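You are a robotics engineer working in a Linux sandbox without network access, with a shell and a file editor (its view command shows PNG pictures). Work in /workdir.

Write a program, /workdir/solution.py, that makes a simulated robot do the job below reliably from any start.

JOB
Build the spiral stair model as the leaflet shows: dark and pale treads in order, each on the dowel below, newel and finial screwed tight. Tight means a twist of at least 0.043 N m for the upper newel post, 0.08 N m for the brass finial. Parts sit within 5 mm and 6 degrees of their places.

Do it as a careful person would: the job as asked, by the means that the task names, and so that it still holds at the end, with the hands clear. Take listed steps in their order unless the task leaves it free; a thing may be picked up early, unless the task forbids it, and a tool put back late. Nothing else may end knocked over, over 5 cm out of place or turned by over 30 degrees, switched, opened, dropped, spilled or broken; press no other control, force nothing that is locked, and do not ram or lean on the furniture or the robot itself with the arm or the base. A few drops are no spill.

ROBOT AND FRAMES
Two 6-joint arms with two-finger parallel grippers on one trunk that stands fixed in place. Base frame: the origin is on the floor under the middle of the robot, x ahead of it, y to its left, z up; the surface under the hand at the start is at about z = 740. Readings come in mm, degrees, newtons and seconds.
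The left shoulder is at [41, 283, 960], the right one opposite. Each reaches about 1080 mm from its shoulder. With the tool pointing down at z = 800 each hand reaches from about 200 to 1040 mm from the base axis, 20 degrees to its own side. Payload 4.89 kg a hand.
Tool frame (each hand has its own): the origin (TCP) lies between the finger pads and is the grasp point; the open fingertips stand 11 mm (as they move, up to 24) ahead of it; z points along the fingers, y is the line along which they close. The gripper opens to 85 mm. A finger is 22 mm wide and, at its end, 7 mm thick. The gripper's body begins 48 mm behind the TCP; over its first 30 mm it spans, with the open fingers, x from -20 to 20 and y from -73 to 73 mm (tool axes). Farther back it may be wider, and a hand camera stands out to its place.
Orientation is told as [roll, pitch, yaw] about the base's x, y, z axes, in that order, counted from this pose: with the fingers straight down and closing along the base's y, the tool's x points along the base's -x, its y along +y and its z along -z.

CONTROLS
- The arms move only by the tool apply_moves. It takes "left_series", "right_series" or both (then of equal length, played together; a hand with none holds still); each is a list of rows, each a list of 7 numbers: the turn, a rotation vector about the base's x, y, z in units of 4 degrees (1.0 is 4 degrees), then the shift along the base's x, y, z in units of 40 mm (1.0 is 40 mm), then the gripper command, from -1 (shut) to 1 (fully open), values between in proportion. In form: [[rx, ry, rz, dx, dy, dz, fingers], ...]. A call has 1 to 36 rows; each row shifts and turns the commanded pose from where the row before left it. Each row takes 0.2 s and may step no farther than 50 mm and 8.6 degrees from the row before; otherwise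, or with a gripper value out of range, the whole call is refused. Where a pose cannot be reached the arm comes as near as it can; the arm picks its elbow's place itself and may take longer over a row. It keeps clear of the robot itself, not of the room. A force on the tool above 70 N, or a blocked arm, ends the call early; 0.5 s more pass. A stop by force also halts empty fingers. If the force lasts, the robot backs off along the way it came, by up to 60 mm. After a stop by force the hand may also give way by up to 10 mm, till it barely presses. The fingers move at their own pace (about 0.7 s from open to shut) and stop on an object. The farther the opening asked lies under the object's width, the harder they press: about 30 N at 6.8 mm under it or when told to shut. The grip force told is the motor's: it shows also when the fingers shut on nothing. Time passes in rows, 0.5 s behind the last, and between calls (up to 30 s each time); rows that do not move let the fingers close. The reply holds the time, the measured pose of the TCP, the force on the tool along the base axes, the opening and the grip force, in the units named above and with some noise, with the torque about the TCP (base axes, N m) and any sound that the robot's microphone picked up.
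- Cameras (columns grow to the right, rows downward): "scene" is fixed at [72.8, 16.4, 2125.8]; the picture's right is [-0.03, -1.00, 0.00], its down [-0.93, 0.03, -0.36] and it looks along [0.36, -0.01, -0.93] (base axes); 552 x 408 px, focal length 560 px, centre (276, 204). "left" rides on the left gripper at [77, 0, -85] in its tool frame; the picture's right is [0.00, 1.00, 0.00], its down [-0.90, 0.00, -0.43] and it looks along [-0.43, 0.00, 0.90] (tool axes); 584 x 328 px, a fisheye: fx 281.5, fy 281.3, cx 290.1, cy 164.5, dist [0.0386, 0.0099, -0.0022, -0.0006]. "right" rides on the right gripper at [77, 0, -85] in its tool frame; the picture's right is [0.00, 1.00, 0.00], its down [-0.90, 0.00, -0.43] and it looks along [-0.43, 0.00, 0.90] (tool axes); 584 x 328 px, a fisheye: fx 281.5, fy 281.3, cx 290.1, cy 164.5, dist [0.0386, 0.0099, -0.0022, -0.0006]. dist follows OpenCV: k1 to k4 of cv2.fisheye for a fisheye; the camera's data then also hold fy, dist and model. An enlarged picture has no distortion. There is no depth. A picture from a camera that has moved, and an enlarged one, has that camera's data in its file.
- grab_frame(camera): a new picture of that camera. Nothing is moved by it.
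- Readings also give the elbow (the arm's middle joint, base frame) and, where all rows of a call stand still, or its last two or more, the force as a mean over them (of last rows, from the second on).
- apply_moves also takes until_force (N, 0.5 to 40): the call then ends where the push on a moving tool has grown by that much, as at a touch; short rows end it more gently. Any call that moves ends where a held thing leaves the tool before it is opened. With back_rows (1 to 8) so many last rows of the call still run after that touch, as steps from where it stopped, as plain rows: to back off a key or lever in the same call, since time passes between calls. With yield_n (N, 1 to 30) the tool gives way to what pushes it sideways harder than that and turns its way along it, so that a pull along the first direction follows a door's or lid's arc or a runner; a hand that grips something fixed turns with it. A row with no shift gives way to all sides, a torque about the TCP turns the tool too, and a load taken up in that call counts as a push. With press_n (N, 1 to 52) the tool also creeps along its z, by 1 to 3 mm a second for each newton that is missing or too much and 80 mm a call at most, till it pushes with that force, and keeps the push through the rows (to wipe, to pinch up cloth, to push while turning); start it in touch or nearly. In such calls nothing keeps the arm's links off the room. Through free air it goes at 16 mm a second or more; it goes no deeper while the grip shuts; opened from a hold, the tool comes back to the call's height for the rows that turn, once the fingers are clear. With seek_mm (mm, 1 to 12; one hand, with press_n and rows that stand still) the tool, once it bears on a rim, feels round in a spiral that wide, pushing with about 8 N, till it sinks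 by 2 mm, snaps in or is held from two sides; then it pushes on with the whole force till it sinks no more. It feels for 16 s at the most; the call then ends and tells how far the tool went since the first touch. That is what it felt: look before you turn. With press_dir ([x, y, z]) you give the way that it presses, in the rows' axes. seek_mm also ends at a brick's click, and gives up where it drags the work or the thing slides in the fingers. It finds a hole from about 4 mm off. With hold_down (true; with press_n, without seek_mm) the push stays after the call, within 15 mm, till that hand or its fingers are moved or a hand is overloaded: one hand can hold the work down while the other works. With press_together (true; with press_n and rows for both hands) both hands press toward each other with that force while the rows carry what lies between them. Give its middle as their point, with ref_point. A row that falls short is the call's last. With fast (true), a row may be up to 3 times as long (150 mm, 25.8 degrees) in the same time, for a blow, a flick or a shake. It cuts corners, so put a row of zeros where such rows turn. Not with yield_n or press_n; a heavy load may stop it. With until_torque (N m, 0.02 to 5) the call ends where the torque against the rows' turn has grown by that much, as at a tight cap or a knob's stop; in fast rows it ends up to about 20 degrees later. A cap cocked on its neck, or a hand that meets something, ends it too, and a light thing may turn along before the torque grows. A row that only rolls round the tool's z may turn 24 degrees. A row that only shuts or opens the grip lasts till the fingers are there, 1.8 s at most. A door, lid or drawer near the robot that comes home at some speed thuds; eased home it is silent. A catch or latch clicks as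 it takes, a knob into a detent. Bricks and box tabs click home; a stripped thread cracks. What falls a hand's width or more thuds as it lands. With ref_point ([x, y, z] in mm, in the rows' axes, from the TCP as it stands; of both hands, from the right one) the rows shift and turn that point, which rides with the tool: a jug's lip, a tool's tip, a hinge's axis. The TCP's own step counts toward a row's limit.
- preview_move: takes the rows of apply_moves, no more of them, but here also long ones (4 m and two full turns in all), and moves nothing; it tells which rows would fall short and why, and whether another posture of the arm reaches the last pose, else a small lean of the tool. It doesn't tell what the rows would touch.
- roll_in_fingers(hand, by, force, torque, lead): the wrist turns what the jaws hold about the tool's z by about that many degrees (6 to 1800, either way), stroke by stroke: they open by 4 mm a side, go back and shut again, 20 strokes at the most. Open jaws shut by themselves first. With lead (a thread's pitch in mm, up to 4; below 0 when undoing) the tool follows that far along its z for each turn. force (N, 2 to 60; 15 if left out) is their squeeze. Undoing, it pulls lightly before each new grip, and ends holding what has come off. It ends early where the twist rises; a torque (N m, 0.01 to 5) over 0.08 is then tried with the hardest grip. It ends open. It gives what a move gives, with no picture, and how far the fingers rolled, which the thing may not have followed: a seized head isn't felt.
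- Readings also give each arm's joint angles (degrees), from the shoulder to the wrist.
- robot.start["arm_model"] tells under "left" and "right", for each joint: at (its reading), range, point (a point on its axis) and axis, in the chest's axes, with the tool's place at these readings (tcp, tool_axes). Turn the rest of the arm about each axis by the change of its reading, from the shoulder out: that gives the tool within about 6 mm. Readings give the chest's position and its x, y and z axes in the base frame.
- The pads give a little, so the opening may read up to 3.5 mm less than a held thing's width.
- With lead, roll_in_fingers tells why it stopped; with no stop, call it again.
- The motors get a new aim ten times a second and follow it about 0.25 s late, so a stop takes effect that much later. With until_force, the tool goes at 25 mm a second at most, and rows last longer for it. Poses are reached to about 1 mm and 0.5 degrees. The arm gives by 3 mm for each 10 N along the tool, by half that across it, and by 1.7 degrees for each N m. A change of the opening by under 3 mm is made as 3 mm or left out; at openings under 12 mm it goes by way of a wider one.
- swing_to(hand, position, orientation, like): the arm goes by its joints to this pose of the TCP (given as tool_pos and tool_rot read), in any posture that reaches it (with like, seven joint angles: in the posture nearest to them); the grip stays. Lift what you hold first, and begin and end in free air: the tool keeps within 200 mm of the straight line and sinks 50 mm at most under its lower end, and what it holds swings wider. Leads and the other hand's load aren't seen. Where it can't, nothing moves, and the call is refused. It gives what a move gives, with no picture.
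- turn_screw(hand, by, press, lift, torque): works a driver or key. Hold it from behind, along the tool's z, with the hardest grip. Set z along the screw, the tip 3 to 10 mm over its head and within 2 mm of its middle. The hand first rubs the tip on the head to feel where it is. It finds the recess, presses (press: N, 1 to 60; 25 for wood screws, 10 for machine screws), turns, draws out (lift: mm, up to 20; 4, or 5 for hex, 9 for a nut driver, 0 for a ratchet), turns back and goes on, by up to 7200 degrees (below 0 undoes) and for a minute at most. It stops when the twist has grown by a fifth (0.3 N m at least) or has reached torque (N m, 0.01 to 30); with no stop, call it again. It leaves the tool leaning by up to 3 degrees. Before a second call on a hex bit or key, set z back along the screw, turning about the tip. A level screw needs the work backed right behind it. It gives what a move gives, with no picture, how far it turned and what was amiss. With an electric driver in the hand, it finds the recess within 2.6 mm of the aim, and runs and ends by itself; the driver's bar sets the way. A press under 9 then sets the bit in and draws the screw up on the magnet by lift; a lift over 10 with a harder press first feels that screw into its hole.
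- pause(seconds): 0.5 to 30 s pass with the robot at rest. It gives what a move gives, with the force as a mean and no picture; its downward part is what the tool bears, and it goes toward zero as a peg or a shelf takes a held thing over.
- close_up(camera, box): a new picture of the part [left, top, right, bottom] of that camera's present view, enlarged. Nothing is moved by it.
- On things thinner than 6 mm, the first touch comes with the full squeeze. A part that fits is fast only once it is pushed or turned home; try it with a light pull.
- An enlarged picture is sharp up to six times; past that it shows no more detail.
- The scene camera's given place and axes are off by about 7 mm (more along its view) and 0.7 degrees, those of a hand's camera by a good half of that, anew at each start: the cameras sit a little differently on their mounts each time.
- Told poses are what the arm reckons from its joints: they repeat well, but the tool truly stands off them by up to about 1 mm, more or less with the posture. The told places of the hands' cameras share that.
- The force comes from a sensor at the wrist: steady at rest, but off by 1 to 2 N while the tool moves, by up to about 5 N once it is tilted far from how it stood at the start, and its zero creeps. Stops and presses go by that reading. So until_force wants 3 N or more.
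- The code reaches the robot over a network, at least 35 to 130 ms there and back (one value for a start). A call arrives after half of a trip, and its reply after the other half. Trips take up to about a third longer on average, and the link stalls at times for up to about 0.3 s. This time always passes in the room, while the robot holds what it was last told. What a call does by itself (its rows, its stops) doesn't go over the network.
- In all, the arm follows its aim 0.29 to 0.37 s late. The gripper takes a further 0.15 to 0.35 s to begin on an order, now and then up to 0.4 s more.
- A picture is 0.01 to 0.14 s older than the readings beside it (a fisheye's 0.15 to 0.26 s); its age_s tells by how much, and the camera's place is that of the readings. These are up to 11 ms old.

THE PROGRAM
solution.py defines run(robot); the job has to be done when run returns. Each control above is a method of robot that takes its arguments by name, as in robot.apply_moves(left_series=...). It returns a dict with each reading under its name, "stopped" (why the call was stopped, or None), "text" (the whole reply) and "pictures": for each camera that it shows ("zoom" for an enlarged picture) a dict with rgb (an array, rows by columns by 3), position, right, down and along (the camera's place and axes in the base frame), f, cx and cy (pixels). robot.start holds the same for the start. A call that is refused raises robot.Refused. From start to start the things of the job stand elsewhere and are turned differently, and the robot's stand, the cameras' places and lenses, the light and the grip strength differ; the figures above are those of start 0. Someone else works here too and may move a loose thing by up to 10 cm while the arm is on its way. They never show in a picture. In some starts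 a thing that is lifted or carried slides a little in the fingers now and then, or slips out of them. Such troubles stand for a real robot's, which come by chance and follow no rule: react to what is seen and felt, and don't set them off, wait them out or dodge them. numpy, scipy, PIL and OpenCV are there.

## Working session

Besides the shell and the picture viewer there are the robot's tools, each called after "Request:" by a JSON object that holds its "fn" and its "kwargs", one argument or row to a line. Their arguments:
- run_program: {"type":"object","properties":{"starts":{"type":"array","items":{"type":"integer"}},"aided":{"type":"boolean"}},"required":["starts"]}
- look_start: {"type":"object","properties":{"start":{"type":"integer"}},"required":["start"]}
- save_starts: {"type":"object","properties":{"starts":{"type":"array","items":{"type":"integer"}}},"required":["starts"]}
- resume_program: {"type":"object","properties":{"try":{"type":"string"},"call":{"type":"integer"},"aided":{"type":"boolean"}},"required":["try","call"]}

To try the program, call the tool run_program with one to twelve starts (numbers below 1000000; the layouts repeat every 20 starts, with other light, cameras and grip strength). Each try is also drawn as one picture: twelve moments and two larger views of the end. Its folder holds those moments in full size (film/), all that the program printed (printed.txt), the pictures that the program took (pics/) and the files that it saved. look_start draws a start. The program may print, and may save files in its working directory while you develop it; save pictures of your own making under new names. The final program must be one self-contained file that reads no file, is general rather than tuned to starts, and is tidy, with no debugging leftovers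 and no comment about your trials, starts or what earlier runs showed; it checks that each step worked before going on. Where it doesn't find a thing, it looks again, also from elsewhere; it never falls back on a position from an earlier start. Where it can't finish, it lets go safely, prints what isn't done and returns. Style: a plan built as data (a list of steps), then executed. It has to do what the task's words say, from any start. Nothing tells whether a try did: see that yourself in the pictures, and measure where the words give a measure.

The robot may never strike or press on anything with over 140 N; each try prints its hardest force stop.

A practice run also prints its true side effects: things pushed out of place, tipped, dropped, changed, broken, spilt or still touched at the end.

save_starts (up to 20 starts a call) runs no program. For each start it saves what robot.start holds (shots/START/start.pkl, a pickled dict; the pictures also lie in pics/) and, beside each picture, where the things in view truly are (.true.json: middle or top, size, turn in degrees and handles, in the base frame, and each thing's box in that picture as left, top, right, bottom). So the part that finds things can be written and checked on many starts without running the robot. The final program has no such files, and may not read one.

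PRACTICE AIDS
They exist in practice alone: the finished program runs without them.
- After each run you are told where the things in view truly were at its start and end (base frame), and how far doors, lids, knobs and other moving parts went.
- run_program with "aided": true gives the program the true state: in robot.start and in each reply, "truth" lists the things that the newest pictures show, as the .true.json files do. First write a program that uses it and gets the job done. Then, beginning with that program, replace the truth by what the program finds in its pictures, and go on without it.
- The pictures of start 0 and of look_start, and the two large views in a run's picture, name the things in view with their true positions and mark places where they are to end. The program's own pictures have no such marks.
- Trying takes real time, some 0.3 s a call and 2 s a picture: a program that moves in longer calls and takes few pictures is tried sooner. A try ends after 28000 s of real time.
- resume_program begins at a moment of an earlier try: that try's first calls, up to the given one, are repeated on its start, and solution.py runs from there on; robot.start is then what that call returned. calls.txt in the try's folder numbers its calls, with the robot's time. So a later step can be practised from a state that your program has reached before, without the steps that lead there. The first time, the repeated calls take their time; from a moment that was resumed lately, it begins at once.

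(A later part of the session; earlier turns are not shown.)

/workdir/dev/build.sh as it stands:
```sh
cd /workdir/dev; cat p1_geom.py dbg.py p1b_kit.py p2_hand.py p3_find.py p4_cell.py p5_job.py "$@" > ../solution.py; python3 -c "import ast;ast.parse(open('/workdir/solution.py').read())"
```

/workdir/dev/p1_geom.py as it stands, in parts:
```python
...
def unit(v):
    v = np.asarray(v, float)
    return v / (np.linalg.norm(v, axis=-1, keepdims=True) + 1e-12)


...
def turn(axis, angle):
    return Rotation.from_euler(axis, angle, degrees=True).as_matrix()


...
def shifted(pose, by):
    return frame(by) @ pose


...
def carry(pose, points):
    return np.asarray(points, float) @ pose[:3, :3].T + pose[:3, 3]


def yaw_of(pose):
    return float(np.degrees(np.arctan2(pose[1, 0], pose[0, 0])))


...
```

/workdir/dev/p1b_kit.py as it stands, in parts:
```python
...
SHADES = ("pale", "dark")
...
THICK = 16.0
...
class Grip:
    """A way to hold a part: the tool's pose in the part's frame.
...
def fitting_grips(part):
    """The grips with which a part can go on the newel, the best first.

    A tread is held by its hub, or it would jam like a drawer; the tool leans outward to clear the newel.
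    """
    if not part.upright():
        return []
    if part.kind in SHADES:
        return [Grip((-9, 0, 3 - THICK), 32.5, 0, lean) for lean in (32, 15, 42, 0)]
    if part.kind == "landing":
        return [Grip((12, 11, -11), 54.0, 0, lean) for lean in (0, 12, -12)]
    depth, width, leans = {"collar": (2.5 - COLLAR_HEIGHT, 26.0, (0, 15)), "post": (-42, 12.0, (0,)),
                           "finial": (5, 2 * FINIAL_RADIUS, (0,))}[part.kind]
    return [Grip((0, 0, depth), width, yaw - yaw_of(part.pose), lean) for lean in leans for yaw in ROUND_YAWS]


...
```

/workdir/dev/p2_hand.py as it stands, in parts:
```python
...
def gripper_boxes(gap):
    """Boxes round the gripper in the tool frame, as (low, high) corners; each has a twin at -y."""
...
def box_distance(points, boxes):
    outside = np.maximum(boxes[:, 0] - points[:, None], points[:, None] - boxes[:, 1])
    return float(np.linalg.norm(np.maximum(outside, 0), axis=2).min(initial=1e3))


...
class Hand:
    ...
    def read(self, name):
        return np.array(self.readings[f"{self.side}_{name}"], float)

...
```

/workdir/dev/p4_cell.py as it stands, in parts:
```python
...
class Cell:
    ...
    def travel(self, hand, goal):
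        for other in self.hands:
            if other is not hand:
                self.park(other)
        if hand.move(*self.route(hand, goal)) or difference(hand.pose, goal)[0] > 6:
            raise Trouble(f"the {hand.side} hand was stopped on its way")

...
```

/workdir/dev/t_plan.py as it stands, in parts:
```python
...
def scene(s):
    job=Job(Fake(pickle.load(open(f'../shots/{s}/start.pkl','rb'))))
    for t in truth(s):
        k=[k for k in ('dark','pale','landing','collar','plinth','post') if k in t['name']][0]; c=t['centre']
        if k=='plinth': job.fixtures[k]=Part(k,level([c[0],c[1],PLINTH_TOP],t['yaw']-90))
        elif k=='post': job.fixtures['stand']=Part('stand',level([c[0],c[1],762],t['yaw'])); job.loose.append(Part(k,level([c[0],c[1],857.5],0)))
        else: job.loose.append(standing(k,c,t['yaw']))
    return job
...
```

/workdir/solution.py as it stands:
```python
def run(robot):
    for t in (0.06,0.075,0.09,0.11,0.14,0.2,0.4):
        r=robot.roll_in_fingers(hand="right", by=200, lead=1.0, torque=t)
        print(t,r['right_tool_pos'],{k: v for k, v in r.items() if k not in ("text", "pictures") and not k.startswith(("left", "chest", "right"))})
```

```bash
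cd /workdir/dev; cat p3_find.py p4_cell.py
```

```text
# ---------------------------------------------------------------- finding things on the table

CELL = 2.0
CHART_X, CHART_Y = np.arange(150, 1200, CELL), np.arange(-750, 750, CELL)
FLAT = (9, 9, 0.3, 0.1, 0.1, 12)


def tints(view):
    """Redness, blueness and brightness of each pixel, as logarithms counted from the table's green."""
    light = np.log(view.smooth + 3)
    tint = np.stack([light[..., 0] - light[..., 1], light[..., 2] - light[..., 1], light[..., 1]], -1)
    green = (tint[..., 0] < -0.15) & (tint[..., 1] > -0.25) & (tint[..., 2] > 3.6)
    return tint - (np.median(tint[green], axis=0) if green.sum() > 500 else np.float32([-0.31, -0.03, 4.6]))


def materials(tint):
    red, blue, light = np.moveaxis(tint, -1, 0)
    table = (red < 0.15) & (blue > -0.25)
    brass = (blue < -0.52) & (red < 0.5 - 0.3 * blue)
    plain = ~table & (blue > -0.16) & (red < 0.43)
    cherry = ~brass & (red > 0.73)
    return {"table": table, "brass": brass, "grey": plain & (light < 0.15), "paper": plain & (light > 0.15),
            "cherry": cherry, "wood": ~(table | brass | plain | cherry)}


class Chart:
    """A map of the table: for each material, the share of the views that show it at each place."""

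    def __init__(self, views, z):
        self.z = z
        places = np.stack(np.broadcast_arrays(CHART_X[:, None], CHART_Y, z), -1)
        votes, count = {}, 0
        for view in views:
            seen = view.shows(places)
            count = count + seen
            for name, there in materials(view.sample(view.project(places), tints(view))).items():
                votes[name] = votes.get(name, 0) + (there & seen)
        self.share = {name: np.float32(v / np.maximum(count, 1)) for name, v in votes.items()}

    @staticmethod
    def cells(points):
        return (np.asarray(points)[..., :2] - [CHART_X[0], CHART_Y[0]]) / CELL

    def at(self, name, points):
        i, j = np.clip(np.round(self.cells(points)), 0, [len(CHART_X) - 1, len(CHART_Y) - 1]).astype(int).T
        return self.share[name][i, j]

    def search(self, field, outline, yaws, least, most, around=None):
        """Poses at which the outline lies on the field, with none of it (or with `around`) next to the outline."""
        middle = (outline.max(0) + outline.min(0)) / 2
        half = int(np.linalg.norm(outline - middle, axis=1).max() / CELL) + 9
        scores = []
        for yaw in yaws:
            inside = np.zeros((2 * half + 1,) * 2, np.uint8)
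            corners = carry(level((0, 0, 0), yaw), outline - middle)[:, 1::-1] / CELL + half
            cv2.fillPoly(inside, [np.int32(np.round(corners))], 1)
            distance = cv2.distanceTransform(1 - inside, cv2.DIST_L2, 3) * CELL
            ring = (distance > 5) & (distance < 13)
            score = cv2.filter2D(field, -1, np.float32(inside / inside.sum() - (around is None) * ring / ring.sum()))
            scores.append(score if around is None else score * cv2.filter2D(around, -1, np.float32(ring / ring.sum())))
        best, which, found = np.max(scores, axis=0), np.argmax(scores, axis=0), []
        while len(found) < most and best.max() > least:
            i, j = np.unravel_index(best.argmax(), best.shape)
            found.append(level((CHART_X[i], CHART_Y[j], self.z), yaws[which[i, j]]) @ frame(-middle))
            taken = self.cells(carry(found[-1], outline))[:, ::-1]
            cv2.polylines(best, [np.int32(taken)], True, 0, 12)
            cv2.fillPoly(best, [np.int32(taken)], 0)
        return found

    def blobs(self, name, smallest, largest):
        """Middle and long direction of each patch of that material with an area between these (square mm)."""
        mask = cv2.morphologyEx(np.uint8(self.share[name] > 0.45), cv2.MORPH_CLOSE, np.ones((3, 3), np.uint8))
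        count, labels = cv2.connectedComponents(mask)
        for label in range(1, count):
            i, j = np.nonzero(labels == label)
            if smallest < len(i) * CELL ** 2 < largest:
                xy = np.c_[CHART_X[i], CHART_Y[j]]
                long = np.linalg.eigh(np.cov(xy.T))[1][:, 1]
                yield xy.mean(0), float(np.degrees(np.arctan2(long[1], long[0])))


def best_views(views, points, count=2):
    """The views that show these points whole and most nearly from above."""
    def merit(view):
        return view.shows(points).mean() + 0.3 * unit(view.pose[:3, 3] - points.mean(0))[2]
    ranked = sorted(views, key=merit, reverse=True)
    return ranked[:1] + [view for view in ranked[1:count] if view.shows(points).all()]


def slack_of(part):
    """How far a part that rests on the table may be from its supposed pose, in its own axes."""
    if not part.upright():
        return 0.3, 9, 9, 25, 0.1, 0.1
    return (3, 3, 0.7, 1, 1, 0.1) if part.kind == "post" else FLAT


def best_fit(views, guesses, reaches=(8, 6, 4, 2, 1)):
    """Of several guesses at a part on the table, the one that the pictures confirm best, and that share."""
    fits = [fit_model(views, MODELS[part.kind], part.pose, slack_of(part), reaches) for part in guesses]
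    best = int(np.argmax([share for _, share in fits]))
    return Part(guesses[best].kind, fits[best][0]), fits[best][1]


def shade_of(view, pose):
    """Whether the tread at this pose is dark or pale."""
    spots = carry(pose, grid([12, 20, 28, 60, 70, 80], [-8, 0, 8], [0]))
    spots = spots[view.shows(spots) | (np.arange(len(spots)) < 3)]
    red, blue, light = np.median(view.sample(view.project(spots), tints(view)), axis=0)
    return "pale" if light - 3 * (red + blue) > -0.68 else "dark"


def end_for_end(part):
    about = frame((BODIES[part.kind].max(0) + BODIES[part.kind].min(0)) / 2)
    return Part(part.kind, part.pose @ about @ level((0, 0, 0), 180) @ inv(about))


def find_flat_parts(views, chart):
    found = []
    for kind, material, outline, most in (("pale", "wood", TREAD, 16), ("landing", "cherry", LANDING, 2)):
        for pose in chart.search(chart.share[material], outline, np.arange(0, 360, 7.5), 0.4, most):
            guess = Part(kind, at_height(pose, TABLE + THICK))
            seen = best_views(views, carry(guess.pose, outline), 1)
            part, share = best_fit(seen, [guess, end_for_end(guess)])
            log("flat", kind, part.pose[:2, 3], share) if 0.4 < share < 0.7 else None
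            if share > 0.5:
                found.append(Part(shade_of(seen[0], part.pose), part.pose) if kind == "pale" else part)
    return found


def find_brass(chart, keep_off):
    """Small brass things; a close look has to tell which is which."""
    return [Part("brass", level([*xy, TABLE], yaw)) for xy, yaw in chart.blobs("brass", 250, 1500)
            if all(np.linalg.norm(xy - centre) > radius for centre, radius in keep_off)]


def find_fixtures(views):
    """The plinth (its yaw is known only up to a quarter turn), the post's stand and the leaflet."""
    top = Chart(views, PLINTH_TOP)
    grey, found = top.share["grey"] + 0.7 * top.share["brass"], []
    for pose in top.search(grey + 0.7 * (top.share["wood"] + top.share["cherry"]), PLINTH, np.arange(0, 90, 5.0), 0.45, 1, top.share["table"]):
        found.append(best_fit(best_views(views, carry(pose, PLINTH)), [Part("plinth", pose)])[0])
    found += [Part("stand", pose) for pose in top.search(grey, STAND, np.arange(0, 90, 15.0), 0.45, 1, top.share["table"])]
    floor = Chart(views, TABLE)
    ahead = np.roll(floor.share["table"], int(14 / CELL), axis=0)
    strip = np.array([[0, -1, 0], [8, -1, 0], [8, 1, 0], [0, 1, 0]]) * [1, LEAFLET_WIDTH / 2, 1]
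    found += [Part("leaflet", pose) for pose in floor.search(floor.share["paper"] * ahead, strip, np.arange(-40, 41, 2.0), 0.2, 1)]
    return found


def fit_near(views, part, reach, slack, model=None):
    """Fit a part near its supposed pose; if that fails, from guesses round it."""
    reaches = (reach, 0.7 * reach, 0.4 * reach, 1.2, 0.7, 0.5)
    best = (part, 0.0)
    for shift in [np.zeros(3)] + list(polar(1.4 * reach, np.arange(0, 360, 60))):
        pose, share = fit_model(views, model or MODELS[part.kind], shifted(part.pose, shift), slack, reaches)
        best = max(best, (Part(part.kind, pose), share), key=lambda fit: fit[1])
        if share > 0.75:
            break
    return best


def fit_mount(fits, pose, start):
    """The camera's correction and the part's, six numbers each, that agree with all views; and the typical miss."""
    slack = np.array([5, 5, 5, 0.6, 0.6, 0.6, 20, 20, 0.7, 0.2, 0.2, 10])

    def errors(x):
        return np.concatenate([misses(view, matches, pose @ nudge(x[6:]), view.told @ nudge(x[:6])) for view, matches in fits])

    rough = least_squares(lambda x: np.r_[errors(x), x / slack], start).x
    best = least_squares(lambda x: np.r_[errors(x) / np.sqrt(1 + errors(x) ** 2 / 0.3), x / slack], rough).x
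    return best, float(np.percentile(np.abs(errors(best)), 75))


def fit_in_hand(view, part, hand_pose):
    """Fit a held part. The pads leave it free to slide along them and to pitch, but hardly anything else."""
    heading = part.pose if DEPTH[part.kind] == THICK else part.pose @ level((0, 0, 0), yaw_of(inv(part.pose) @ hand_pose))
    seen, share = fit_near([view], Part(part.kind, heading), 3, (1.5, 1, 0.7, 0.15, 1.0, 3))
    return Part(part.kind, seen.pose @ inv(heading) @ part.pose), share


def fit_newel(view, pose, collared):
    """Fit the top of the newel, seen from above."""
    slack = (3, 3, 0.05, 0.02, 0.02, 0.01)
    if collared:
        seen, share = fit_near([view], Part("collar", pose), 3, slack)
        return seen.pose, share
    rough = fit_model([view], Turned(POST_PROFILE, (-8, STUD)), pose, slack, (4, 2.5, 1.5, 0.7))[0]
    starts = [rough, pose] + [shifted(pose, by) for by in polar(1.8, np.arange(0, 360, 60))]
    return max((fit_model([view], SHOULDER_FACE, start, slack, (1.3, 0.9, 0.5)) for start in starts), key=lambda fit: fit[1])


# ---------------------------------------------------------------- the table, and moving about over it

LOOKOUT = 1110.0
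SURVEY = [(450, 400, 15), (740, 400, 8), (700, 120, 5), (450, 120, 15)]
SURVEY_AGAIN = [(360, 560, 15), (680, 560, 15), (780, 280, -8), (620, 0, -8), (360, 100, 15)]
CALIBRATION = [(0, 0, 190, 0), (0, 0, 310, 110), (0, 0, 310, -110), (90, 0, 190, 0), (-90, 0, 190, 0), (0, 25, 190, 0)]
HOVER = 45.0


class Cell:
    """The two hands and what is known of the things round them.

    The plinth's frame has its x along the first tread; built parts are kept in that frame.
    """

    def __init__(self, robot):
        readings = dict(robot.start)
        self.hands = [Hand(robot, side, readings) for side in ("left", "right")]
        self.fixtures, self.loose, self.built = {}, [], []

    @property
    def plinth(self):
        return self.fixtures["plinth"]

    def stair(self):
        return [Part(part.kind, self.plinth.pose @ part.pose) for part in self.built]

    def has(self, kind):
        return any(part.kind == kind for part in self.built)

    def obstacles(self, but=None):
        parts = list(self.fixtures.values()) + self.loose + self.stair()
        return np.concatenate([[[0, 0, -1e3]]] + [part.body() for part in parts if part is not but])

    # ---- travel

    def room(self, hand, pose, points):
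        """The least room round the hand and what it holds."""
        room = hand.clearance(pose, points, hand.gap)
        if hand.held:
            body = BODIES[hand.held.kind]
            room = min(room, box_distance(carry(inv(pose @ hand.hold), points), np.array([[body.min(0), body.max(0)]])),
                       carry(pose @ hand.hold, body)[:, 2].min() - TABLE)
        return room

    def route(self, hand, goal):
        """The lowest clear way to the goal: up, across and down."""
        start, points = hand.pose, self.obstacles()
        spare = [min(self.room(hand, pose, points) - 1.5, 10) for pose in (start, goal)]
        for pull in (0, 60, 150):
            for rise in (0, 30, 60, 100, 140, 190, 240, 300):
                ends = [at_height(pose, max(start[2, 3], goal[2, 3]) + rise) for pose in (start, goal)]
                ends = [shifted(pose, pull * unit((hand.arm.points[0] - pose[:3, 3]) * [1, 1, 0])) for pose in ends]
                legs = [(*ends, 18.0), (start, ends[0], spare[0]), (ends[1], goal, max(spare[1], 0))]
                if all(self.room(hand, pose, points) > least for a, b, least in legs for pose in hand.line(a, b, 25)):
                    return ends + [goal]
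        raise Trouble(f"the {hand.side} hand has no clear way")

    def travel(self, hand, goal):
        for other in self.hands:
            if other is not hand:
                self.park(other)
        if hand.move(*self.route(hand, goal)) or difference(hand.pose, goal)[0] > 6:
            raise Trouble(f"the {hand.side} hand was stopped on its way")

    def park(self, hand):
        goal = tool((360, 540 * hand.sign, LOOKOUT), 0)
        if difference(hand.pose, goal)[0] > 20:
            hand.move(*self.route(hand, goal))

    def nearest_hands(self, point):
        return sorted(self.hands, key=lambda hand: -hand.sign * point[1])

    # ---- looking

    def look(self, points, distance, leans=(22, 5, -12), yaws=ROUND_YAWS, hands=None):
        """An enlarged picture of these points, from the first viewpoint that a hand can take."""
        middle, obstacles = (points.max(0) + points.min(0)) / 2, self.obstacles()
        for farther in (0, 50, 110, 180):
            for lean in leans:
                for hand in hands or self.nearest_hands(middle):
                    for yaw in yaws:
                        pose = looking_at(middle, distance + farther, yaw, lean)
                        if hand.arm.reaches(pose) and self.room(hand, pose, obstacles) > 22:
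                            self.travel(hand, pose)
                            return hand.zoom(points)
        raise Trouble("no viewpoint is within reach")

    def survey(self, spots=SURVEY):
        views = []
        for hand in self.hands:
            hand.jaws(85)
            for x, y, lean in spots:
                self.travel(hand, tool((x, y * hand.sign, LOOKOUT), 0, lean))
                views.append((hand, hand.enlarge((126, 0, 454, 328))))
        return views

    def take_stock(self, survey):
        """Work out from the survey's pictures where everything is."""
        for hand, view in survey:
            view.pose = view.told @ hand.mount
        views = [view for _, view in survey]
        found = {part.kind: part for part in find_fixtures(views)}
        if "plinth" not in found:
            raise Trouble("the plinth is not to be seen")
        if self.built:
            turns = [found["plinth"].pose @ level((0, 0, 0), yaw) for yaw in (0, 90, 180, 270)]
            found["plinth"].pose = min(turns, key=lambda pose: difference(pose, self.plinth.pose)[1])
        self.fixtures.update(found)
        for view in views:
            for part in self.stair():
                view.hide(part.body())
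        chart = Chart(views, TABLE + 9)
        keep_off = [(found[kind].pose[:2, 3], radius) for kind, radius in (("plinth", 105), ("stand", 30)) if kind in found]
        self.loose = find_flat_parts(views, chart) + find_brass(chart, keep_off)
        if "stand" in found and not self.has("post"):
            self.loose.append(Part("post", at_height(found["stand"].pose, TABLE + 3.5 + POST_LENGTH)))
        log("stock", " ".join(part.kind[:2] for part in self.loose))

    def calibrate(self, hand):
        """Find how the camera sits on the hand, from several views of one tread."""
        treads = [part for part in self.loose if part.kind in SHADES]
        points = self.obstacles()
        for part in sorted(treads, key=lambda part: np.linalg.norm(part.middle()[:2] - [520, 280 * hand.sign]))[:3]:
            start, fits, six, spread = part.pose, [], np.zeros(12), 1.0
            for yaw, lean, distance, aside in CALIBRATION:
                pose = shifted(looking_at(part.middle(), distance, yaw, lean), (0, aside, 0))
                while self.room(hand, pose, points) < 22 and pose[2, 3] < LOOKOUT:
                    pose = shifted(pose, -20 * pose[:3, :3] @ CAMERA_LOOKS)
                self.travel(hand, pose)
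                view = hand.zoom(part.body(), 1.4)
                seen, share = fit_near([view], part, 8, (9, 9, 5, 0.5, 0.5, 9))
                log("cal", hand.side, seen.pose[:3, 3], share) if share < 0.8 else None
                if share > 0.6:
                    fits.append((view, match_edges(view, TREAD_FACE, seen.pose, 0.5)[0]))
                    six, spread = fit_mount(fits, start, six)
                    hand.mount, part.pose = nudge(six[:6]), start @ nudge(six[6:])
            log("mount", hand.side, six[:6], len(fits), spread)
            if len(fits) >= len(CALIBRATION) - 1 and spread < 0.3:
                return
            hand.mount = np.eye(4)
        raise Trouble(f"the {hand.side} camera could not be calibrated")

    def measure_plinth(self):
        """Look straight down on the plinth; while it is bare, turn its frame to the dowel."""
        view = self.look(carry(self.plinth.pose, 1.08 * PLINTH), 340)
        for part in self.stair():
            view.hide(part.body())
        seen, share = fit_near([view], self.plinth, 6, FLAT)
        log("plinth", seen.pose[:3, 3], yaw_of(seen.pose), share)
        if share < 0.4:
            raise Trouble("the plinth is not where it was")
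        self.plinth.pose = at_height(seen.pose, PLINTH_TOP)
        if not self.built:
            turns = [self.plinth.pose @ level((0, 0, 0), yaw) for yaw in (0, 90, 180, 270)]
            spots = HOLE + grid([-1, 0, 1], [-1, 0, 1], [5])
            redness = [np.median(view.sample(view.project(carry(pose, spots)), tints(view))[:, 0]) for pose in turns]
            self.plinth.pose = turns[int(np.argmax(redness))]
            log("dowel", yaw_of(self.plinth.pose), np.array(redness))

    def identify_brass(self):
        """Look closely at each small brass thing, to tell what it is and how it lies."""
        for thing in [part for part in self.loose if part.kind == "brass"]:
            xy, yaw = thing.pose[:2, 3], yaw_of(thing.pose)
            view = self.look(rod(32, 0, 20) + [*xy, TABLE], 200)
            for xy, yaw in Chart([view], TABLE + 11).blobs("brass", 250, 1500):
                guesses = [standing("collar", xy, 0), standing("finial", xy, 0), lying("finial", xy, yaw), lying("finial", xy, yaw + 180)]
                part, share = best_fit([view], guesses, (4, 2, 1, 0.6))
                log("brass", part.kind, part.pose[:3, 3], part.pose[:3, 2], share)
                if share > 0.5 and np.linalg.norm(xy - thing.pose[:2, 3]) < 20 and thing in self.loose:
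                    self.loose[self.loose.index(thing)] = part

    def measure_post(self, post):
        middle = carry(post.pose, rod(14, -POST_LENGTH + 20, STUD))
        views = [self.look(middle, 260, (-15, 0), [yaw + by for by in (0, 30, -30, 180)]) for yaw in (-45, 45)]
        pose, share = fit_model(views, Turned(POST_PROFILE, (-90, STUD)), post.pose, (6, 6, 1, 3, 3, 0.01), (6, 3, 1.5, 0.7, 0.5))
        log("post", pose[:3, 3] - post.pose[:3, 3], tilt_of(pose), share)
        if share < 0.5:
            raise Trouble("the post is not in its stand")
        post.pose = pose

    def inspect(self, hand, part):
        """Measure a part closely, from where the hand stands."""
        view = hand.zoom(part.body(), 1.3)
        seen, share = fit_near([view], part, 5 if part.kind in ("landing",) + SHADES else 3, slack_of(part))
        log("inspect", part.kind, seen.pose[:3, 3] - part.pose[:3, 3], difference(seen.pose, part.pose)[1], share)
        if share < 0.55 or (part.kind in SHADES and shade_of(view, seen.pose) != part.kind):
            raise Trouble(f"the {part.kind} part is not where it was")
        if part.kind != "post":
            part.pose = seen.pose

    # ---- taking and putting

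    @staticmethod
    def can_hold(hand, pose, grip, points, rises=(0, HOVER)):
        """Whether the hand can hold a part that has this pose, and come and go from above."""
        poses = [raised(pose @ grip.pose, rise) for rise in rises]
        return all(hand.arm.reaches(pose, 4.0) and hand.clearance(pose, points, grip.opening) > 2.5 for pose in poses)

    def free_spots(self, kind, points):
        """Middles of empty patches of the table where a part may be put down."""
        reach = np.ptp(BODIES[kind][:, :2], axis=0).max() / 2 + 35
        spots = sorted(grid(np.arange(400, 841, 55), np.arange(-440, 441, 55)), key=lambda xy: np.hypot(xy[0] - 520, abs(xy[1]) - 230))
        return [xy for xy in spots if np.linalg.norm(points[:, :2] - xy, axis=1).min() > reach]

    def pick(self, hand, part, grip):
        hand.jaws(grip.opening)
        self.travel(hand, raised(part.pose @ grip.pose, HOVER + 15 * (part.kind == "post")))
        self.inspect(hand, part)
        goal = part.pose @ grip.pose
        if hand.move(at_height(goal, hand.pose[2, 3]), raised(goal, 12), step=5, until_force=8) or hand.move(goal, step=2.5, until_force=6):
            hand.move(raised(hand.pose, HOVER), step=10)
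            raise Trouble(f"the fingers met something at the {part.kind} part")
        hand.settle(goal, 0.8)
        hand.jaws(0)
        log("grip", hand.side, grip.name, hand.gap)
        hand.held, hand.hold = part, inv(hand.pose) @ part.pose
        self.loose.remove(part)
        if abs(hand.gap - grip.width) > 4:
            self.let_go(hand, grip.opening)
            raise Trouble(f"the {part.kind} part is not in the fingers")

    def lift(self, hand):
        width = hand.gap
        if hand.move(raised(hand.pose, HOVER), step=8) or hand.gap < width - 3:
            raise Trouble(f"the {hand.held.kind} part slipped")

    def let_go(self, hand, opening):
        hand.jaws(opening)
        hand.held = hand.hold = None
        hand.move(raised(hand.pose, HOVER), step=12)

    def put_down(self, hand, pose):
        part, width = hand.held, hand.gap
        goal = pose @ inv(hand.hold)
        self.travel(hand, raised(goal, HOVER))
        hand.move(raised(goal, 8), step=5, until_force=8) or hand.move(raised(goal, -1.2), step=1.5, until_force=4)
        self.let_go(hand, width + 11)
        self.loose.append(Part(part.kind, pose))
```

```bash
cd /workdir/dev; cat p5_job.py x_run.py t_plan.py ctx.py ld.py dbg.py
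```

```text
# ---------------------------------------------------------------- the job

PLAN = [("stack", "dark"), ("stack", "pale"), ("stack", "pale"), ("stack", "pale"), ("stack", "dark"), ("stack", "pale"),
        ("screw", "post"),
        ("stack", "pale"), ("stack", "pale"), ("stack", "dark"), ("stack", "pale"), ("stack", "pale"), ("stack", "pale"),
        ("stack", "landing"), ("stack", "collar"),
        ("screw", "finial")]
TORQUE = {"post": 0.09, "finial": 0.14}
PITCH = 1.0
TRIES = 5


class Job(Cell):
    """Carries out the plan's steps."""

    def __init__(self, robot):
        super().__init__(robot)
        self.tried = []

    def shoulder(self):
        return UPPER_SHOULDER if self.has("post") else LOWER_SHOULDER

    def treads(self):
        return sum(DEPTH[part.kind] == THICK for part in self.built)

    def seats(self, kind):
        """Where the next part, of this kind, is to end; a round one may end at any yaw."""
        if DEPTH[kind] == THICK:
            return [self.plinth.pose @ level((0, 0, (self.treads() + 1) * THICK), self.treads() * STEP_ANGLE)]
        return [level((*self.plinth.pose[:2, 3], UPPER_SHOULDER), yaw) for yaw in ROUND_YAWS]

    def prepare(self):
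        for hand in self.hands:
            hand.move(at_height(hand.pose, LOOKOUT))
        survey = self.survey()
        self.take_stock(survey)
        for hand in self.hands:
            self.calibrate(hand)
        self.take_stock(survey)
        self.measure_plinth()

    # ---- choosing

    def takes(self, part, grips, points):
        for grip in grips:
            for hand in self.nearest_hands(part.middle()):
                if self.can_hold(hand, part.pose, grip, points):
                    yield hand, grip

    def first_move(self, part, detours, points):
        """Hand, grip and goal of the first move that brings the part to its seat, by way of so many places on the table."""
        if not detours:
            for hand, grip in self.takes(part, fitting_grips(part), points):
                for seat in self.seats(part.kind):
                    lift = self.shoulder() + STUD + DEPTH[part.kind] + 22 - seat[2, 3]
                    if self.can_hold(hand, seat, grip, points, (0, lift / 2, lift)):
                        return hand, grip, seat
            return None
        takes = list(islice(self.takes(part, moving_grips(part), points), 4))
        rest = standing if detours == 1 else lying
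        for xy in self.free_spots(part.kind, points)[:24] if takes and (detours == 1 or not part.upright()) else []:
            for yaw in ROUND_YAWS:
                there = rest(part.kind, xy, yaw)
                for hand, grip in takes:
                    if self.can_hold(hand, there.pose, grip, points):
                        if self.first_move(there, detours - 1, points):
                            return hand, grip, there.pose
                        break
        return None

    def fetch(self, kind):
        """Take a part of this kind in a grip that fits it on the newel. Returns the hand, the grip and the seat."""
        if kind in ("collar", "finial") and not any(part.kind == kind for part in self.loose):
            self.identify_brass()
        for _ in range(4):
            parts = [part for part in self.loose if part.kind == kind]
            parts.sort(key=lambda part: np.linalg.norm(part.middle() - self.plinth.pose[:3, 3]))
            if kind == "post" and parts:
                self.measure_post(parts[0])
            moves = ((part, detours, self.first_move(part, detours, self.obstacles(part))) for detours in range(3) for part in parts)
            part, detours, move = next((found for found in moves if found[2]), (None, 0, None))
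            if move is None:
                break
            hand, grip, goal = move
            self.pick(hand, part, grip)
            self.lift(hand)
            if not detours:
                return move
            self.put_down(hand, goal)
        raise Trouble(f"no {kind} part is to be had")

    # ---- fitting

    def sight(self, hand, seat):
        """With the part held beside the newel's tip, measure both in one picture. Returns the corrected seat."""
        kind = hand.held.kind
        newel = level((*self.plinth.pose[:2, 3], self.shoulder()), 0)
        over = at_height(seat, self.shoulder() + STUD + DEPTH[kind] + 22) @ inv(hand.hold)
        self.travel(hand, shifted(over, -36 * unit(over[:3, 0] * [1, 1, 0])))
        held = Part(kind, hand.pose @ hand.hold)
        view = hand.zoom(np.r_[held.body()[BODIES[kind][:, 0] < 75], carry(newel, rod(16, 0, STUD))])
        seen, share = fit_in_hand(view, held, hand.pose)
        found, sure = fit_newel(view, newel, self.has("collar"))
        change = inv(held.pose) @ seen.pose
        log("sight", change[:3, 3], Rotation.from_matrix(change[:3, :3]).as_rotvec(degrees=True), share, "newel", found[:2, 3] - newel[:2, 3], sure)
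        if share < 0.5:
            raise Trouble(f"the {kind} part has shifted in the fingers")
        if sure < 0.5:
            raise Trouble("the newel is not where it was")
        hand.hold = inv(hand.pose) @ seen.pose
        by = (found[:3, 3] - newel[:3, 3]) * [1, 1, 0]
        self.plinth.pose = shifted(self.plinth.pose, by)
        return shifted(seat, by)

    @staticmethod
    def height(hand):
        """The z of the held part's underside."""
        return (hand.pose @ hand.hold)[2, 3] - DEPTH[hand.held.kind]

    def sink(self, hand, z, zero, step, limit):
        """Lower the held part's underside to z, giving way to side forces. False if something bears it up before."""
        side = np.zeros(3)
        for _ in range(20):
            drop = min(self.height(hand) - z, 5 * step)
            if drop < 0.6:
                break
            stopped = hand.move(shifted(hand.pose, side - [0, 0, drop]), step=step, rest=2, until_force=limit)
            force = (hand.feel() if stopped else hand.read("mean force")) - zero
            self.holding(hand)
            side = np.clip(force * [0.1, 0.1, 0], -0.6, 0.6)
            log("   sink", self.height(hand) - z, force) if np.abs(force).max() > 4 else None
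            if stopped or force[2] > 0.7 * limit:
                hand.move(shifted(hand.pose, side + [0, 0, max(force[2] - 2, 0) / 4]), rest=0)
                return False
        return True

    @staticmethod
    def holding(hand):
        if hand.gap < 6:
            raise Trouble(f"the {hand.held.kind} part slipped")

    def thread(self, hand, seat, rim):
        """Bring the held part over the newel and down past the rim at this z. Returns the force on the free hand."""
        def with_underside_at(z):
            return at_height(seat, z + DEPTH[hand.held.kind]) @ inv(hand.hold)

        tip = self.shoulder() + STUD
        hand.move(at_height(with_underside_at(0), hand.pose[2, 3]), with_underside_at(tip + 4), step=20)
        hand.settle(with_underside_at(tip + 4))
        zero = hand.feel()
        for shift in [np.zeros(3)] + list(polar(1.5, np.arange(0, 360, 60))):
            start = shifted(with_underside_at(rim + 3), shift)
            if not hand.move(at_height(start, hand.pose[2, 3]), start, step=2.5, until_force=6):
                hand.settle(start)
                if self.sink(hand, rim - 4, zero, 1.5, 7):
                    return zero
            log("missed", self.height(hand) - rim)
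            hand.move(raised(hand.pose, 4), step=4)
        raise Trouble(f"the {hand.held.kind} part does not go on the newel")

    def stack(self, kind):
        hand, grip, seat = self.fetch(kind)
        seat = self.sight(hand, seat)
        zero = self.thread(hand, seat, self.shoulder())
        bottom, axis = seat[2, 3] - DEPTH[kind], frame(seat[:3, 3])
        log("on", (inv(seat) @ hand.pose @ hand.hold)[:2, 3])
        for twist in (2, -4, 6, -8, 10, -12, 0):
            if self.sink(hand, bottom + DOWEL_HEIGHT + 2, zero, 4, 14):
                self.sink(hand, bottom - 3, zero, 1.5, 7)
            log("seat", self.height(hand) - bottom)
            if self.height(hand) < bottom + 3:
                break
            hand.move(raised(hand.pose, 4), axis @ level((0, 0, 4), twist) @ inv(axis) @ hand.pose, step=4)
        else:
            raise Trouble(f"the {kind} part does not go down to its seat")
        self.let_go(hand, grip.opening)
        self.built.append(Part(kind, inv(self.plinth.pose) @ seat))
        view = hand.zoom(carry(seat, BODIES[kind]), 1.2)
        view.hide(carry(at_height(axis, self.shoulder()), np.r_[rod(6.5, seat[2, 3] - self.shoulder(), 0), rod(3.5, 0, STUD)]))
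        seen, share = fit_near([view], Part(kind, seat), 3, (1, 1, 4, 0.3, 0.3, 4))
        at = inv(seat) @ seen.pose
        log("placed", at[:3, 3], yaw_of(at), tilt_of(at), share)

    def screw(self, kind):
        hand, grip, seat = self.fetch(kind)
        seat = self.sight(hand, seat)
        bottom = seat[2, 3] - DEPTH[kind]
        zero = self.thread(hand, seat, self.shoulder() + STUD - 0.5)
        self.sink(hand, bottom, zero, 1.0, 4)
        log("caught", (inv(seat) @ hand.pose @ hand.hold)[:3, 3])
        for _ in range(6):
            stopped = hand.roll(by=360, lead=PITCH, torque=TORQUE[kind])
            if stopped:
                break
            hand.move(tool((*seat[:2, 3], hand.pose[2, 3]), yaw_of(hand.pose) + 180), step=2)
        log("tight", self.height(hand) - bottom)
        self.let_go(hand, grip.opening + 10)
        self.built.append(Part(kind, inv(self.plinth.pose) @ seat))
        hand.zoom(carry(seat, BODIES[kind]), 1.5)

    # ---- the steps, with their second tries

    def recover(self):
        for hand in self.hands:
            if hand.held and hand.gap > 6:
                raise SystemError("still held")
            hand.held = hand.hold = None
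            hand.move(at_height(hand.pose, hand.pose[2, 3] + 30), step=10)
        self.take_stock(self.survey())
        self.measure_plinth()

    def do(self, action, kind):
        for _ in range(TRIES):
            try:
                return getattr(self, action)(kind)
            except Trouble as trouble:
                print(f"{trouble}; looking again")
                self.recover()
        raise Trouble("too many tries")
import pickle
RESUME, BASE, UPTO = None, 0, 16
def save(job, n):
    t = job.hands[0].readings["time"]
    pickle.dump(dict(fixtures={k: p.pose for k, p in job.fixtures.items()}, loose=[(p.kind, p.pose) for p in job.loose],
                     built=[(p.kind, p.pose) for p in job.built], mounts=[h.mount for h in job.hands],
                     openings=[h.opening for h in job.hands]), open(f"state{n}.pkl", "wb"))
    log("== state", n, "t", t, "call", job.hands[0].robot.last + BASE)
def load(job, f):
    d = pickle.load(open(f, "rb"))
    job.fixtures = {k: Part(k, p) for k, p in d["fixtures"].items()}
    job.loose, job.built = [Part(*p) for p in d["loose"]], [Part(*p) for p in d["built"]]
    for h, m, o in zip(job.hands, d["mounts"], d["openings"]): h.mount, h.opening = m, o
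class Counted:
    def __init__(s, r): s.r, s.n, s.start = r, 0, dict(r.start)
    def __getattr__(s, k):
        f = getattr(s.r, k)
        if k == "Refused": return f
        def g(**a):
            s.n += 1
            o = f(**a)
            if "time" in o and k not in ("close_up", "grab_frame"): s.last = s.n
            return o
        return g
def begin(robot):
    robot = Counted(robot)
    if "left" not in robot.start["pictures"] or "right" not in robot.start["pictures"]:
        robot.start["pictures"] = {c: robot.grab_frame(camera=c)["pictures"][c] for c in ("left", "right")}
    return Job(robot)
def run(robot):
    job = begin(robot)
    if RESUME: load(job, "/workdir/runs/" + RESUME)
    else: job.prepare(); save(job, 0)
    for action, kind in PLAN[len(job.built):UPTO]:
        job.do(action, kind); save(job, len(job.built))
from ctx import *; import time
log=lambda *a:None
class Fake:
    def __init__(s,d): s.start=d
def scene(s):
    job=Job(Fake(pickle.load(open(f'../shots/{s}/start.pkl','rb'))))
    for t in truth(s):
        k=[k for k in ('dark','pale','landing','collar','plinth','post') if k in t['name']][0]; c=t['centre']
        if k=='plinth': job.fixtures[k]=Part(k,level([c[0],c[1],PLINTH_TOP],t['yaw']-90))
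        elif k=='post': job.fixtures['stand']=Part('stand',level([c[0],c[1],762],t['yaw'])); job.loose.append(Part(k,level([c[0],c[1],857.5],0)))
        else: job.loose.append(standing(k,c,t['yaw']))
    return job
if __name__=='__main__':
  for s in map(int,sys.argv[1:]):
    job=scene(s); out=[]; t0=time.time()
    for action,kind in PLAN[:-1]:
        while 1:
            parts=sorted([p for p in job.loose if p.kind==kind],key=lambda p:np.linalg.norm(p.middle()-job.plinth.pose[:3,3]))
            moves=((p,d,job.first_move(p,d,job.obstacles(p))) for d in range(2) for p in parts)
            p,d,m=next((f for f in moves if f[2]),(None,0,None))
            if m is None: out.append('FAIL'); job.loose.remove(parts[0]); job.built.append(Part(kind,inv(job.plinth.pose)@job.seats(kind)[0])); break
            job.loose.remove(p)
            if d: job.loose.append(Part(kind,m[2])); out.append('relay'+str(m[1].name).replace(' ',''))
            else: job.built.append(Part(kind,inv(job.plinth.pose)@m[2])); out.append(m[0].side[0]+str(m[1].name[2])); break
    print(s,' '.join(out),round(time.time()-t0))
from ld import *
exec(''.join(open('/workdir/dev/'+f).read() for f in ('p1_geom.py','dbg.py','p1b_kit.py','p2_hand.py','p3_find.py','p4_cell.py','p5_job.py')))
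def crop(v,im,pt,mm,k,out=500):
    u=(v.project(np.array(pt,float))+.5)*k; h=mm*v.scale(pt)*k
    M=np.array([[out/2/h,0,out/2-u[0]*out/2/h],[0,out/2/h,out/2-u[1]*out/2/h]])
    return cv2.warpAffine(im,M,(out,out),flags=cv2.INTER_LINEAR)
import json,pickle,numpy as np,sys,glob,cv2
from PIL import Image
sys.path.insert(0,'/workdir/dev')
def load(f):
    f=f.replace('.png','').replace('.json','')
    c=json.load(open(f+'.json'))
    c={k:(np.array(v) if isinstance(v,list) else v) for k,v in c.items()}
    c['rgb']=np.array(Image.open(f+'.png').convert('RGB'))
    return c
def truth(s):
    T={}
    for c in ('scene','left','right'):
        for t in json.load(open(f'/workdir/shots/{s%20}/pics/000_{c}.true.json'))['things']: T[(t['name'],tuple(t['centre']))]=t
    return list(T.values())
def overlay(view,pts,col=(255,0,255),im=None,k=1):
    if im is None: im=cv2.resize(view.rgb.astype(np.uint8),None,fx=k,fy=k,interpolation=cv2.INTER_CUBIC)
    for u in (view.project(pts)+.5)*k-.5:
        if np.all(np.abs(u)<5000): cv2.circle(im,(int(round(u[0]*16)),int(round(u[1]*16))),16,col,-1,cv2.LINE_AA,4)
    return im
def sheet(ims,n,out='/workdir/pics/a.png',size=None):
    if size: ims=[cv2.resize(i,(size,int(size*i.shape[0]/i.shape[1])),interpolation=cv2.INTER_AREA) for i in ims]
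    w=max(i.shape[1] for i in ims); h=max(i.shape[0] for i in ims)
    W=Image.new('RGB',(w*n,h*((len(ims)+n-1)//n)))
    for k,i in enumerate(ims): W.paste(Image.fromarray(np.uint8(i)),(w*(k%n),h*(k//n)))
    W.save(out)


def log(*a):
    def f(x):
        if isinstance(x, np.ndarray): return "[" + " ".join("%.1f" % v if abs(v) > 3 else "%.2f" % v for v in x.ravel()) + "]"
        if isinstance(x, (float, np.floating)): return "%.2f" % x
        return str(x)
    print(*map(f, a))
```

View /workdir/start0/pics/000_scene.png

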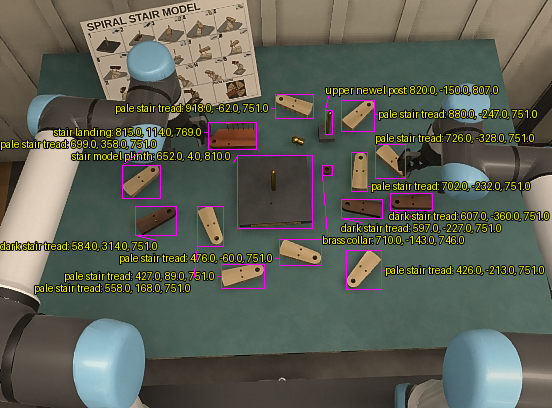

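```bash
cd /workdir/dev; cat > t2.py <<'E'
from t_plan import *
job=scene(0)
h=job.hands[0]
for n in (1,2,7,8,9,10,11,12):
  top=PLINTH_TOP+n*THICK
  sh=LOWER_SHOULDER if n<7 else UPPER_SHOULDER
  pts=np.r_[rod(6,0,sh-top),rod(3,sh-top,sh-top+13)]
  for r0 in (-9,-4,0,5):
    out=[]
    for lean in (0,15,25,32,42,48,55,-15,-25,-33):
        g=Grip((r0,0,3-THICK),32.5,0,lean)
        local=carry(inv(g.pose),pts); local[:,1]=np.abs(local[:,1])
        d=[box_distance(local,b[None]) for b in gripper_boxes(g.opening)]
        out.append("%d:%.0f(%d)"%(lean,min(d[3:]),np.argmin(d[3:])+3))
    print(n,r0,' '.join(out))
E
python3 t2.py
```

```text
1 -9 0:0(3) 15:0(3) 25:0(3) 32:6(3) 42:15(7) 48:22(7) 55:32(3) -15:0(5) -25:6(5) -33:19(5)
1 -4 0:0(3) 15:0(3) 25:2(3) 32:10(7) 42:18(7) 48:26(7) 55:36(7) -15:0(3) -25:4(5) -33:15(5)
1 0 0:0(3) 15:0(3) 25:6(3) 32:10(7) 42:21(7) 48:29(7) 55:39(7) -15:0(3) -25:2(5) -33:11(5)
1 5 0:0(3) 15:0(3) 25:9(7) 32:11(7) 42:24(7) 48:33(7) 55:44(7) -15:0(3) -25:0(5) -33:8(5)
2 -9 0:0(3) 15:0(3) 25:0(3) 32:6(3) 42:18(3) 48:25(3) 55:32(3) -15:2(3) -25:15(3) -33:25(3)
2 -4 0:0(3) 15:0(3) 25:2(3) 32:11(3) 42:23(3) 48:30(3) 55:37(3) -15:0(3) -25:10(3) -33:20(3)
2 0 0:0(3) 15:0(3) 25:6(3) 32:15(3) 42:27(3) 48:34(3) 55:41(3) -15:0(3) -25:6(3) -33:16(3)
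2 5 0:0(3) 15:0(3) 25:11(3) 32:20(3) 42:32(3) 48:39(3) 55:46(3) -15:0(3) -25:1(3) -33:11(3)
7 -9 0:0(3) 15:0(3) 25:0(3) 32:0(7) 42:1(7) 48:10(7) 55:22(7) -15:0(5) -25:0(5) -33:15(5)
7 -4 0:0(3) 15:0(3) 25:0(6) 32:0(7) 42:5(7) 48:14(7) 55:26(7) -15:0(3) -25:0(5) -33:10(5)
7 0 0:0(3) 15:0(3) 25:1(6) 32:0(7) 42:7(7) 48:17(7) 55:29(7) -15:0(3) -25:0(5) -33:6(5)
7 5 0:0(3) 15:0(3) 25:0(7) 32:0(7) 42:11(7) 48:21(7) 55:34(7) -15:0(3) -25:0(5) -33:2(5)
8 -9 0:0(3) 15:0(3) 25:0(3) 32:6(3) 42:13(7) 48:21(7) 55:31(7) -15:0(5) -25:4(5) -33:19(5)
8 -4 0:0(3) 15:0(3) 25:3(3) 32:8(7) 42:16(7) 48:25(7) 55:35(7) -15:0(3) -25:2(5) -33:14(5)
8 0 0:0(3) 15:0(3) 25:6(3) 32:8(7) 42:19(7) 48:28(7) 55:38(7) -15:0(3) -25:0(5) -33:10(5)
8 5 0:0(3) 15:0(3) 25:7(7) 32:9(7) 42:22(7) 48:31(7) 55:42(7) -15:0(3) -25:0(5) -33:6(5)
9 -9 0:0(3) 15:0(3) 25:0(3) 32:6(3) 42:18(3) 48:25(3) 55:32(3) -15:3(3) -25:15(3) -33:25(3)
9 -4 0:0(3) 15:0(3) 25:3(3) 32:11(3) 42:23(3) 48:30(3) 55:37(3) -15:0(3) -25:10(3) -33:20(3)
9 0 0:0(3) 15:0(3) 25:6(3) 32:15(3) 42:27(3) 48:34(3) 55:41(3) -15:0(3) -25:6(3) -33:16(3)
9 5 0:0(3) 15:0(3) 25:11(3) 32:20(3) 42:32(3) 48:39(3) 55:46(3) -15:0(3) -25:2(3) -33:11(3)
10 -9 0:0(3) 15:0(3) 25:0(3) 32:7(3) 42:18(3) 48:25(3) 55:32(3) -15:4(3) -25:16(3) -33:25(3)
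10 -4 0:0(3) 15:0(3) 25:5(3) 32:12(3) 42:23(3) 48:30(3) 55:37(3) -15:0(3) -25:11(3) -33:20(3)
10 0 0:0(3) 15:0(3) 25:8(3) 32:15(3) 42:27(3) 48:34(3) 55:41(3) -15:0(3) -25:8(3) -33:16(3)
10 5 0:0(3) 15:1(3) 25:12(3) 32:20(3) 42:32(3) 48:39(3) 55:46(3) -15:0(3) -25:4(3) -33:12(3)
11 -9 0:1(3) 15:3(3) 25:7(3) 32:11(3) 42:21(3) 48:28(3) 55:33(3) -15:9(3) -25:20(3) -33:29(3)
11 -4 0:1(3) 15:5(3) 25:9(3) 32:15(3) 42:26(3) 48:33(3) 55:38(3) -15:7(3) -25:15(3) -33:24(3)
11 0 0:1(3) 15:6(3) 25:12(3) 32:19(3) 42:30(3) 48:36(3) 55:42(3) -15:6(3) -25:12(3) -33:20(3)
11 5 0:1(3) 15:7(3) 25:16(3) 32:24(3) 42:35(3) 48:41(3) 55:47(3) -15:4(3) -25:9(3) -33:16(3)
12 -9 0:17(3) 15:19(3) 25:22(3) 32:24(3) 42:29(3) 48:32(3) 55:37(3) -15:23(3) -25:30(3) -33:36(3)
12 -4 0:17(3) 15:20(3) 25:24(3) 32:27(3) 42:33(3) 48:37(3) 55:42(3) -15:22(3) -25:27(3) -33:32(3)
12 0 0:17(3) 15:21(3) 25:25(3) 32:29(3) 42:36(3) 48:40(3) 55:46(3) -15:21(3) -25:25(3) -33:30(3)
12 5 0:17(3) 15:22(3) 25:28(3) 32:32(3) 42:40(3) 48:45(3) 55:50(3) -15:20(3) -25:23(3) -33:27(3)
```

```bash
cd /workdir/dev; python3 - <<'E'
s=open('p1b_kit.py').read()
s=s.replace("""        return [Grip((-9, 0, 3 - THICK), 32.5, 0, lean) for lean in (32, 15, 42, 0)]""",
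"""        return [Grip((x, 0, 3 - THICK), 32.5, yaw, lean) for x, yaw, leans in ((-9, 0, (32, 15, 48, 0)), (0, 180, (30, 15, 44))) for lean in leans]""")
open('p1b_kit.py','w').write(s)
s=open('t_plan.py').read()
s=s.replace("out.append(m[0].side[0]+str(m[1].name[2]))","out.append(m[0].side[0]+str(m[1].name[2])+('m' if m[1].name[1]==180 and kind in SHADES else ''))")
open('t_plan.py','w').write(s)
E
(python3 t_plan.py 0 1 2 3 4 5 6 7 8 9 > /tmp/a.txt &  python3 t_plan.py 10 11 12 13 14 15 16 17 18 19 > /tmp/b.txt; wait); cat /tmp/a.txt /tmp/b.txt
```

```text
0 r32 l32 l32 r32 l32 l32 r0 r48 r32 r30m r30m r15 l32 l0 r0 0
1 r32 l32 r32 r32 r32 l32 r0 r48 r32 r32 l32 r32 l32 l0 r0 0
2 r32 l32 r32 l32 l32 l32 r0 l48 r32 l32 l32 r15 r32 l0 r0 0
3 r32 r30m l32 l32 l32 l15 r0 r44m l32 r32 l32 r15 r32 l0 r0 0
4 l30m l32 l32 l32 l32 r32 r0 r48 l30m r32 r32 l32 relay(40,180,0) l32 l0 r0 0
5 r32 l32 r32 l32 r32 r32 r0 r48 r30m l30m l32 l32 r32 l0 r0 0
6 r32 r32 l32 r32 l32 l15 r0 r48 l32 r30m l30m r30m r15 l0 r0 0
7 r32 r32 r30m r32 r15 l15 r0 r44m l32 l32 r32 r32 l32 l12 r0 0
8 r32 l32 l32 r32 l32 l0 r0 l48 l32 r32 r32 l32 r32 l0 r0 0
9 r32 l32 l30m r32 l32 l32 r0 r44m l32 r32 l32 r32 r32 l0 l0 0
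10 r32 r30m l32 r15 r32 l32 r0 r44m r32 l32 l32 l32 r32 l0 r0 0
11 r32 l30m l32 l32 r32 r32 r0 r48 r32 l32 l32 l32 r32 l0 r0 0
12 r32 l32 r32 r32 r32 r32 r0 r44m r32 l30m r32 l32 l32 l0 r0 0
13 r32 r32 l32 l32 l32 r32 r0 r48 r32 r32 l32 r32 l32 l0 r0 0
14 r32 l32 l30m l32 l32 r32 r0 r48 r30m l32 l32 r15 r15 l12 r0 0
15 r32 r32 r32 r32 r32 r30m r0 l48 r32 l32 l32 r32 l32 l0 r0 0
16 l32 l32 r32 r32 r32 l32 r0 r48 r32 l30m l30m r32 relay(40,0,30) r15 l0 r0 1
17 r32 l30m l32 l32 l32 r32 r0 r44m r30m l32 l32 r15 r32 l0 r0 0
18 r32 l32 r32 r32 l15 r32 r0 r48 r32 relay(40,0,0) l30m r30m r32 l32 l12 r15 1
19 r32 l32 r32 l32 l32 r15 r0 l48 r32 r32 r32 r32 relay(40,0,15) l15 l0 r0 1
```

```bash
cd /workdir/dev; python3 - <<'E'
s=open('p5_job.py').read()
s=s.replace("""        self.travel(hand, shifted(over, -36 * unit(over[:3, 0] * [1, 1, 0])))
""","""        facing = kind in SHADES and hand.hold[0, 0] > 0
        self.travel(hand, shifted(over, turn("z", yaw_of(over)) @ ([-20, 42, 0] if facing else [-36, 0, 0])))
""")
open('p5_job.py','w').write(s)
E
sh build.sh x_run.py
```

```text
(no output)
```

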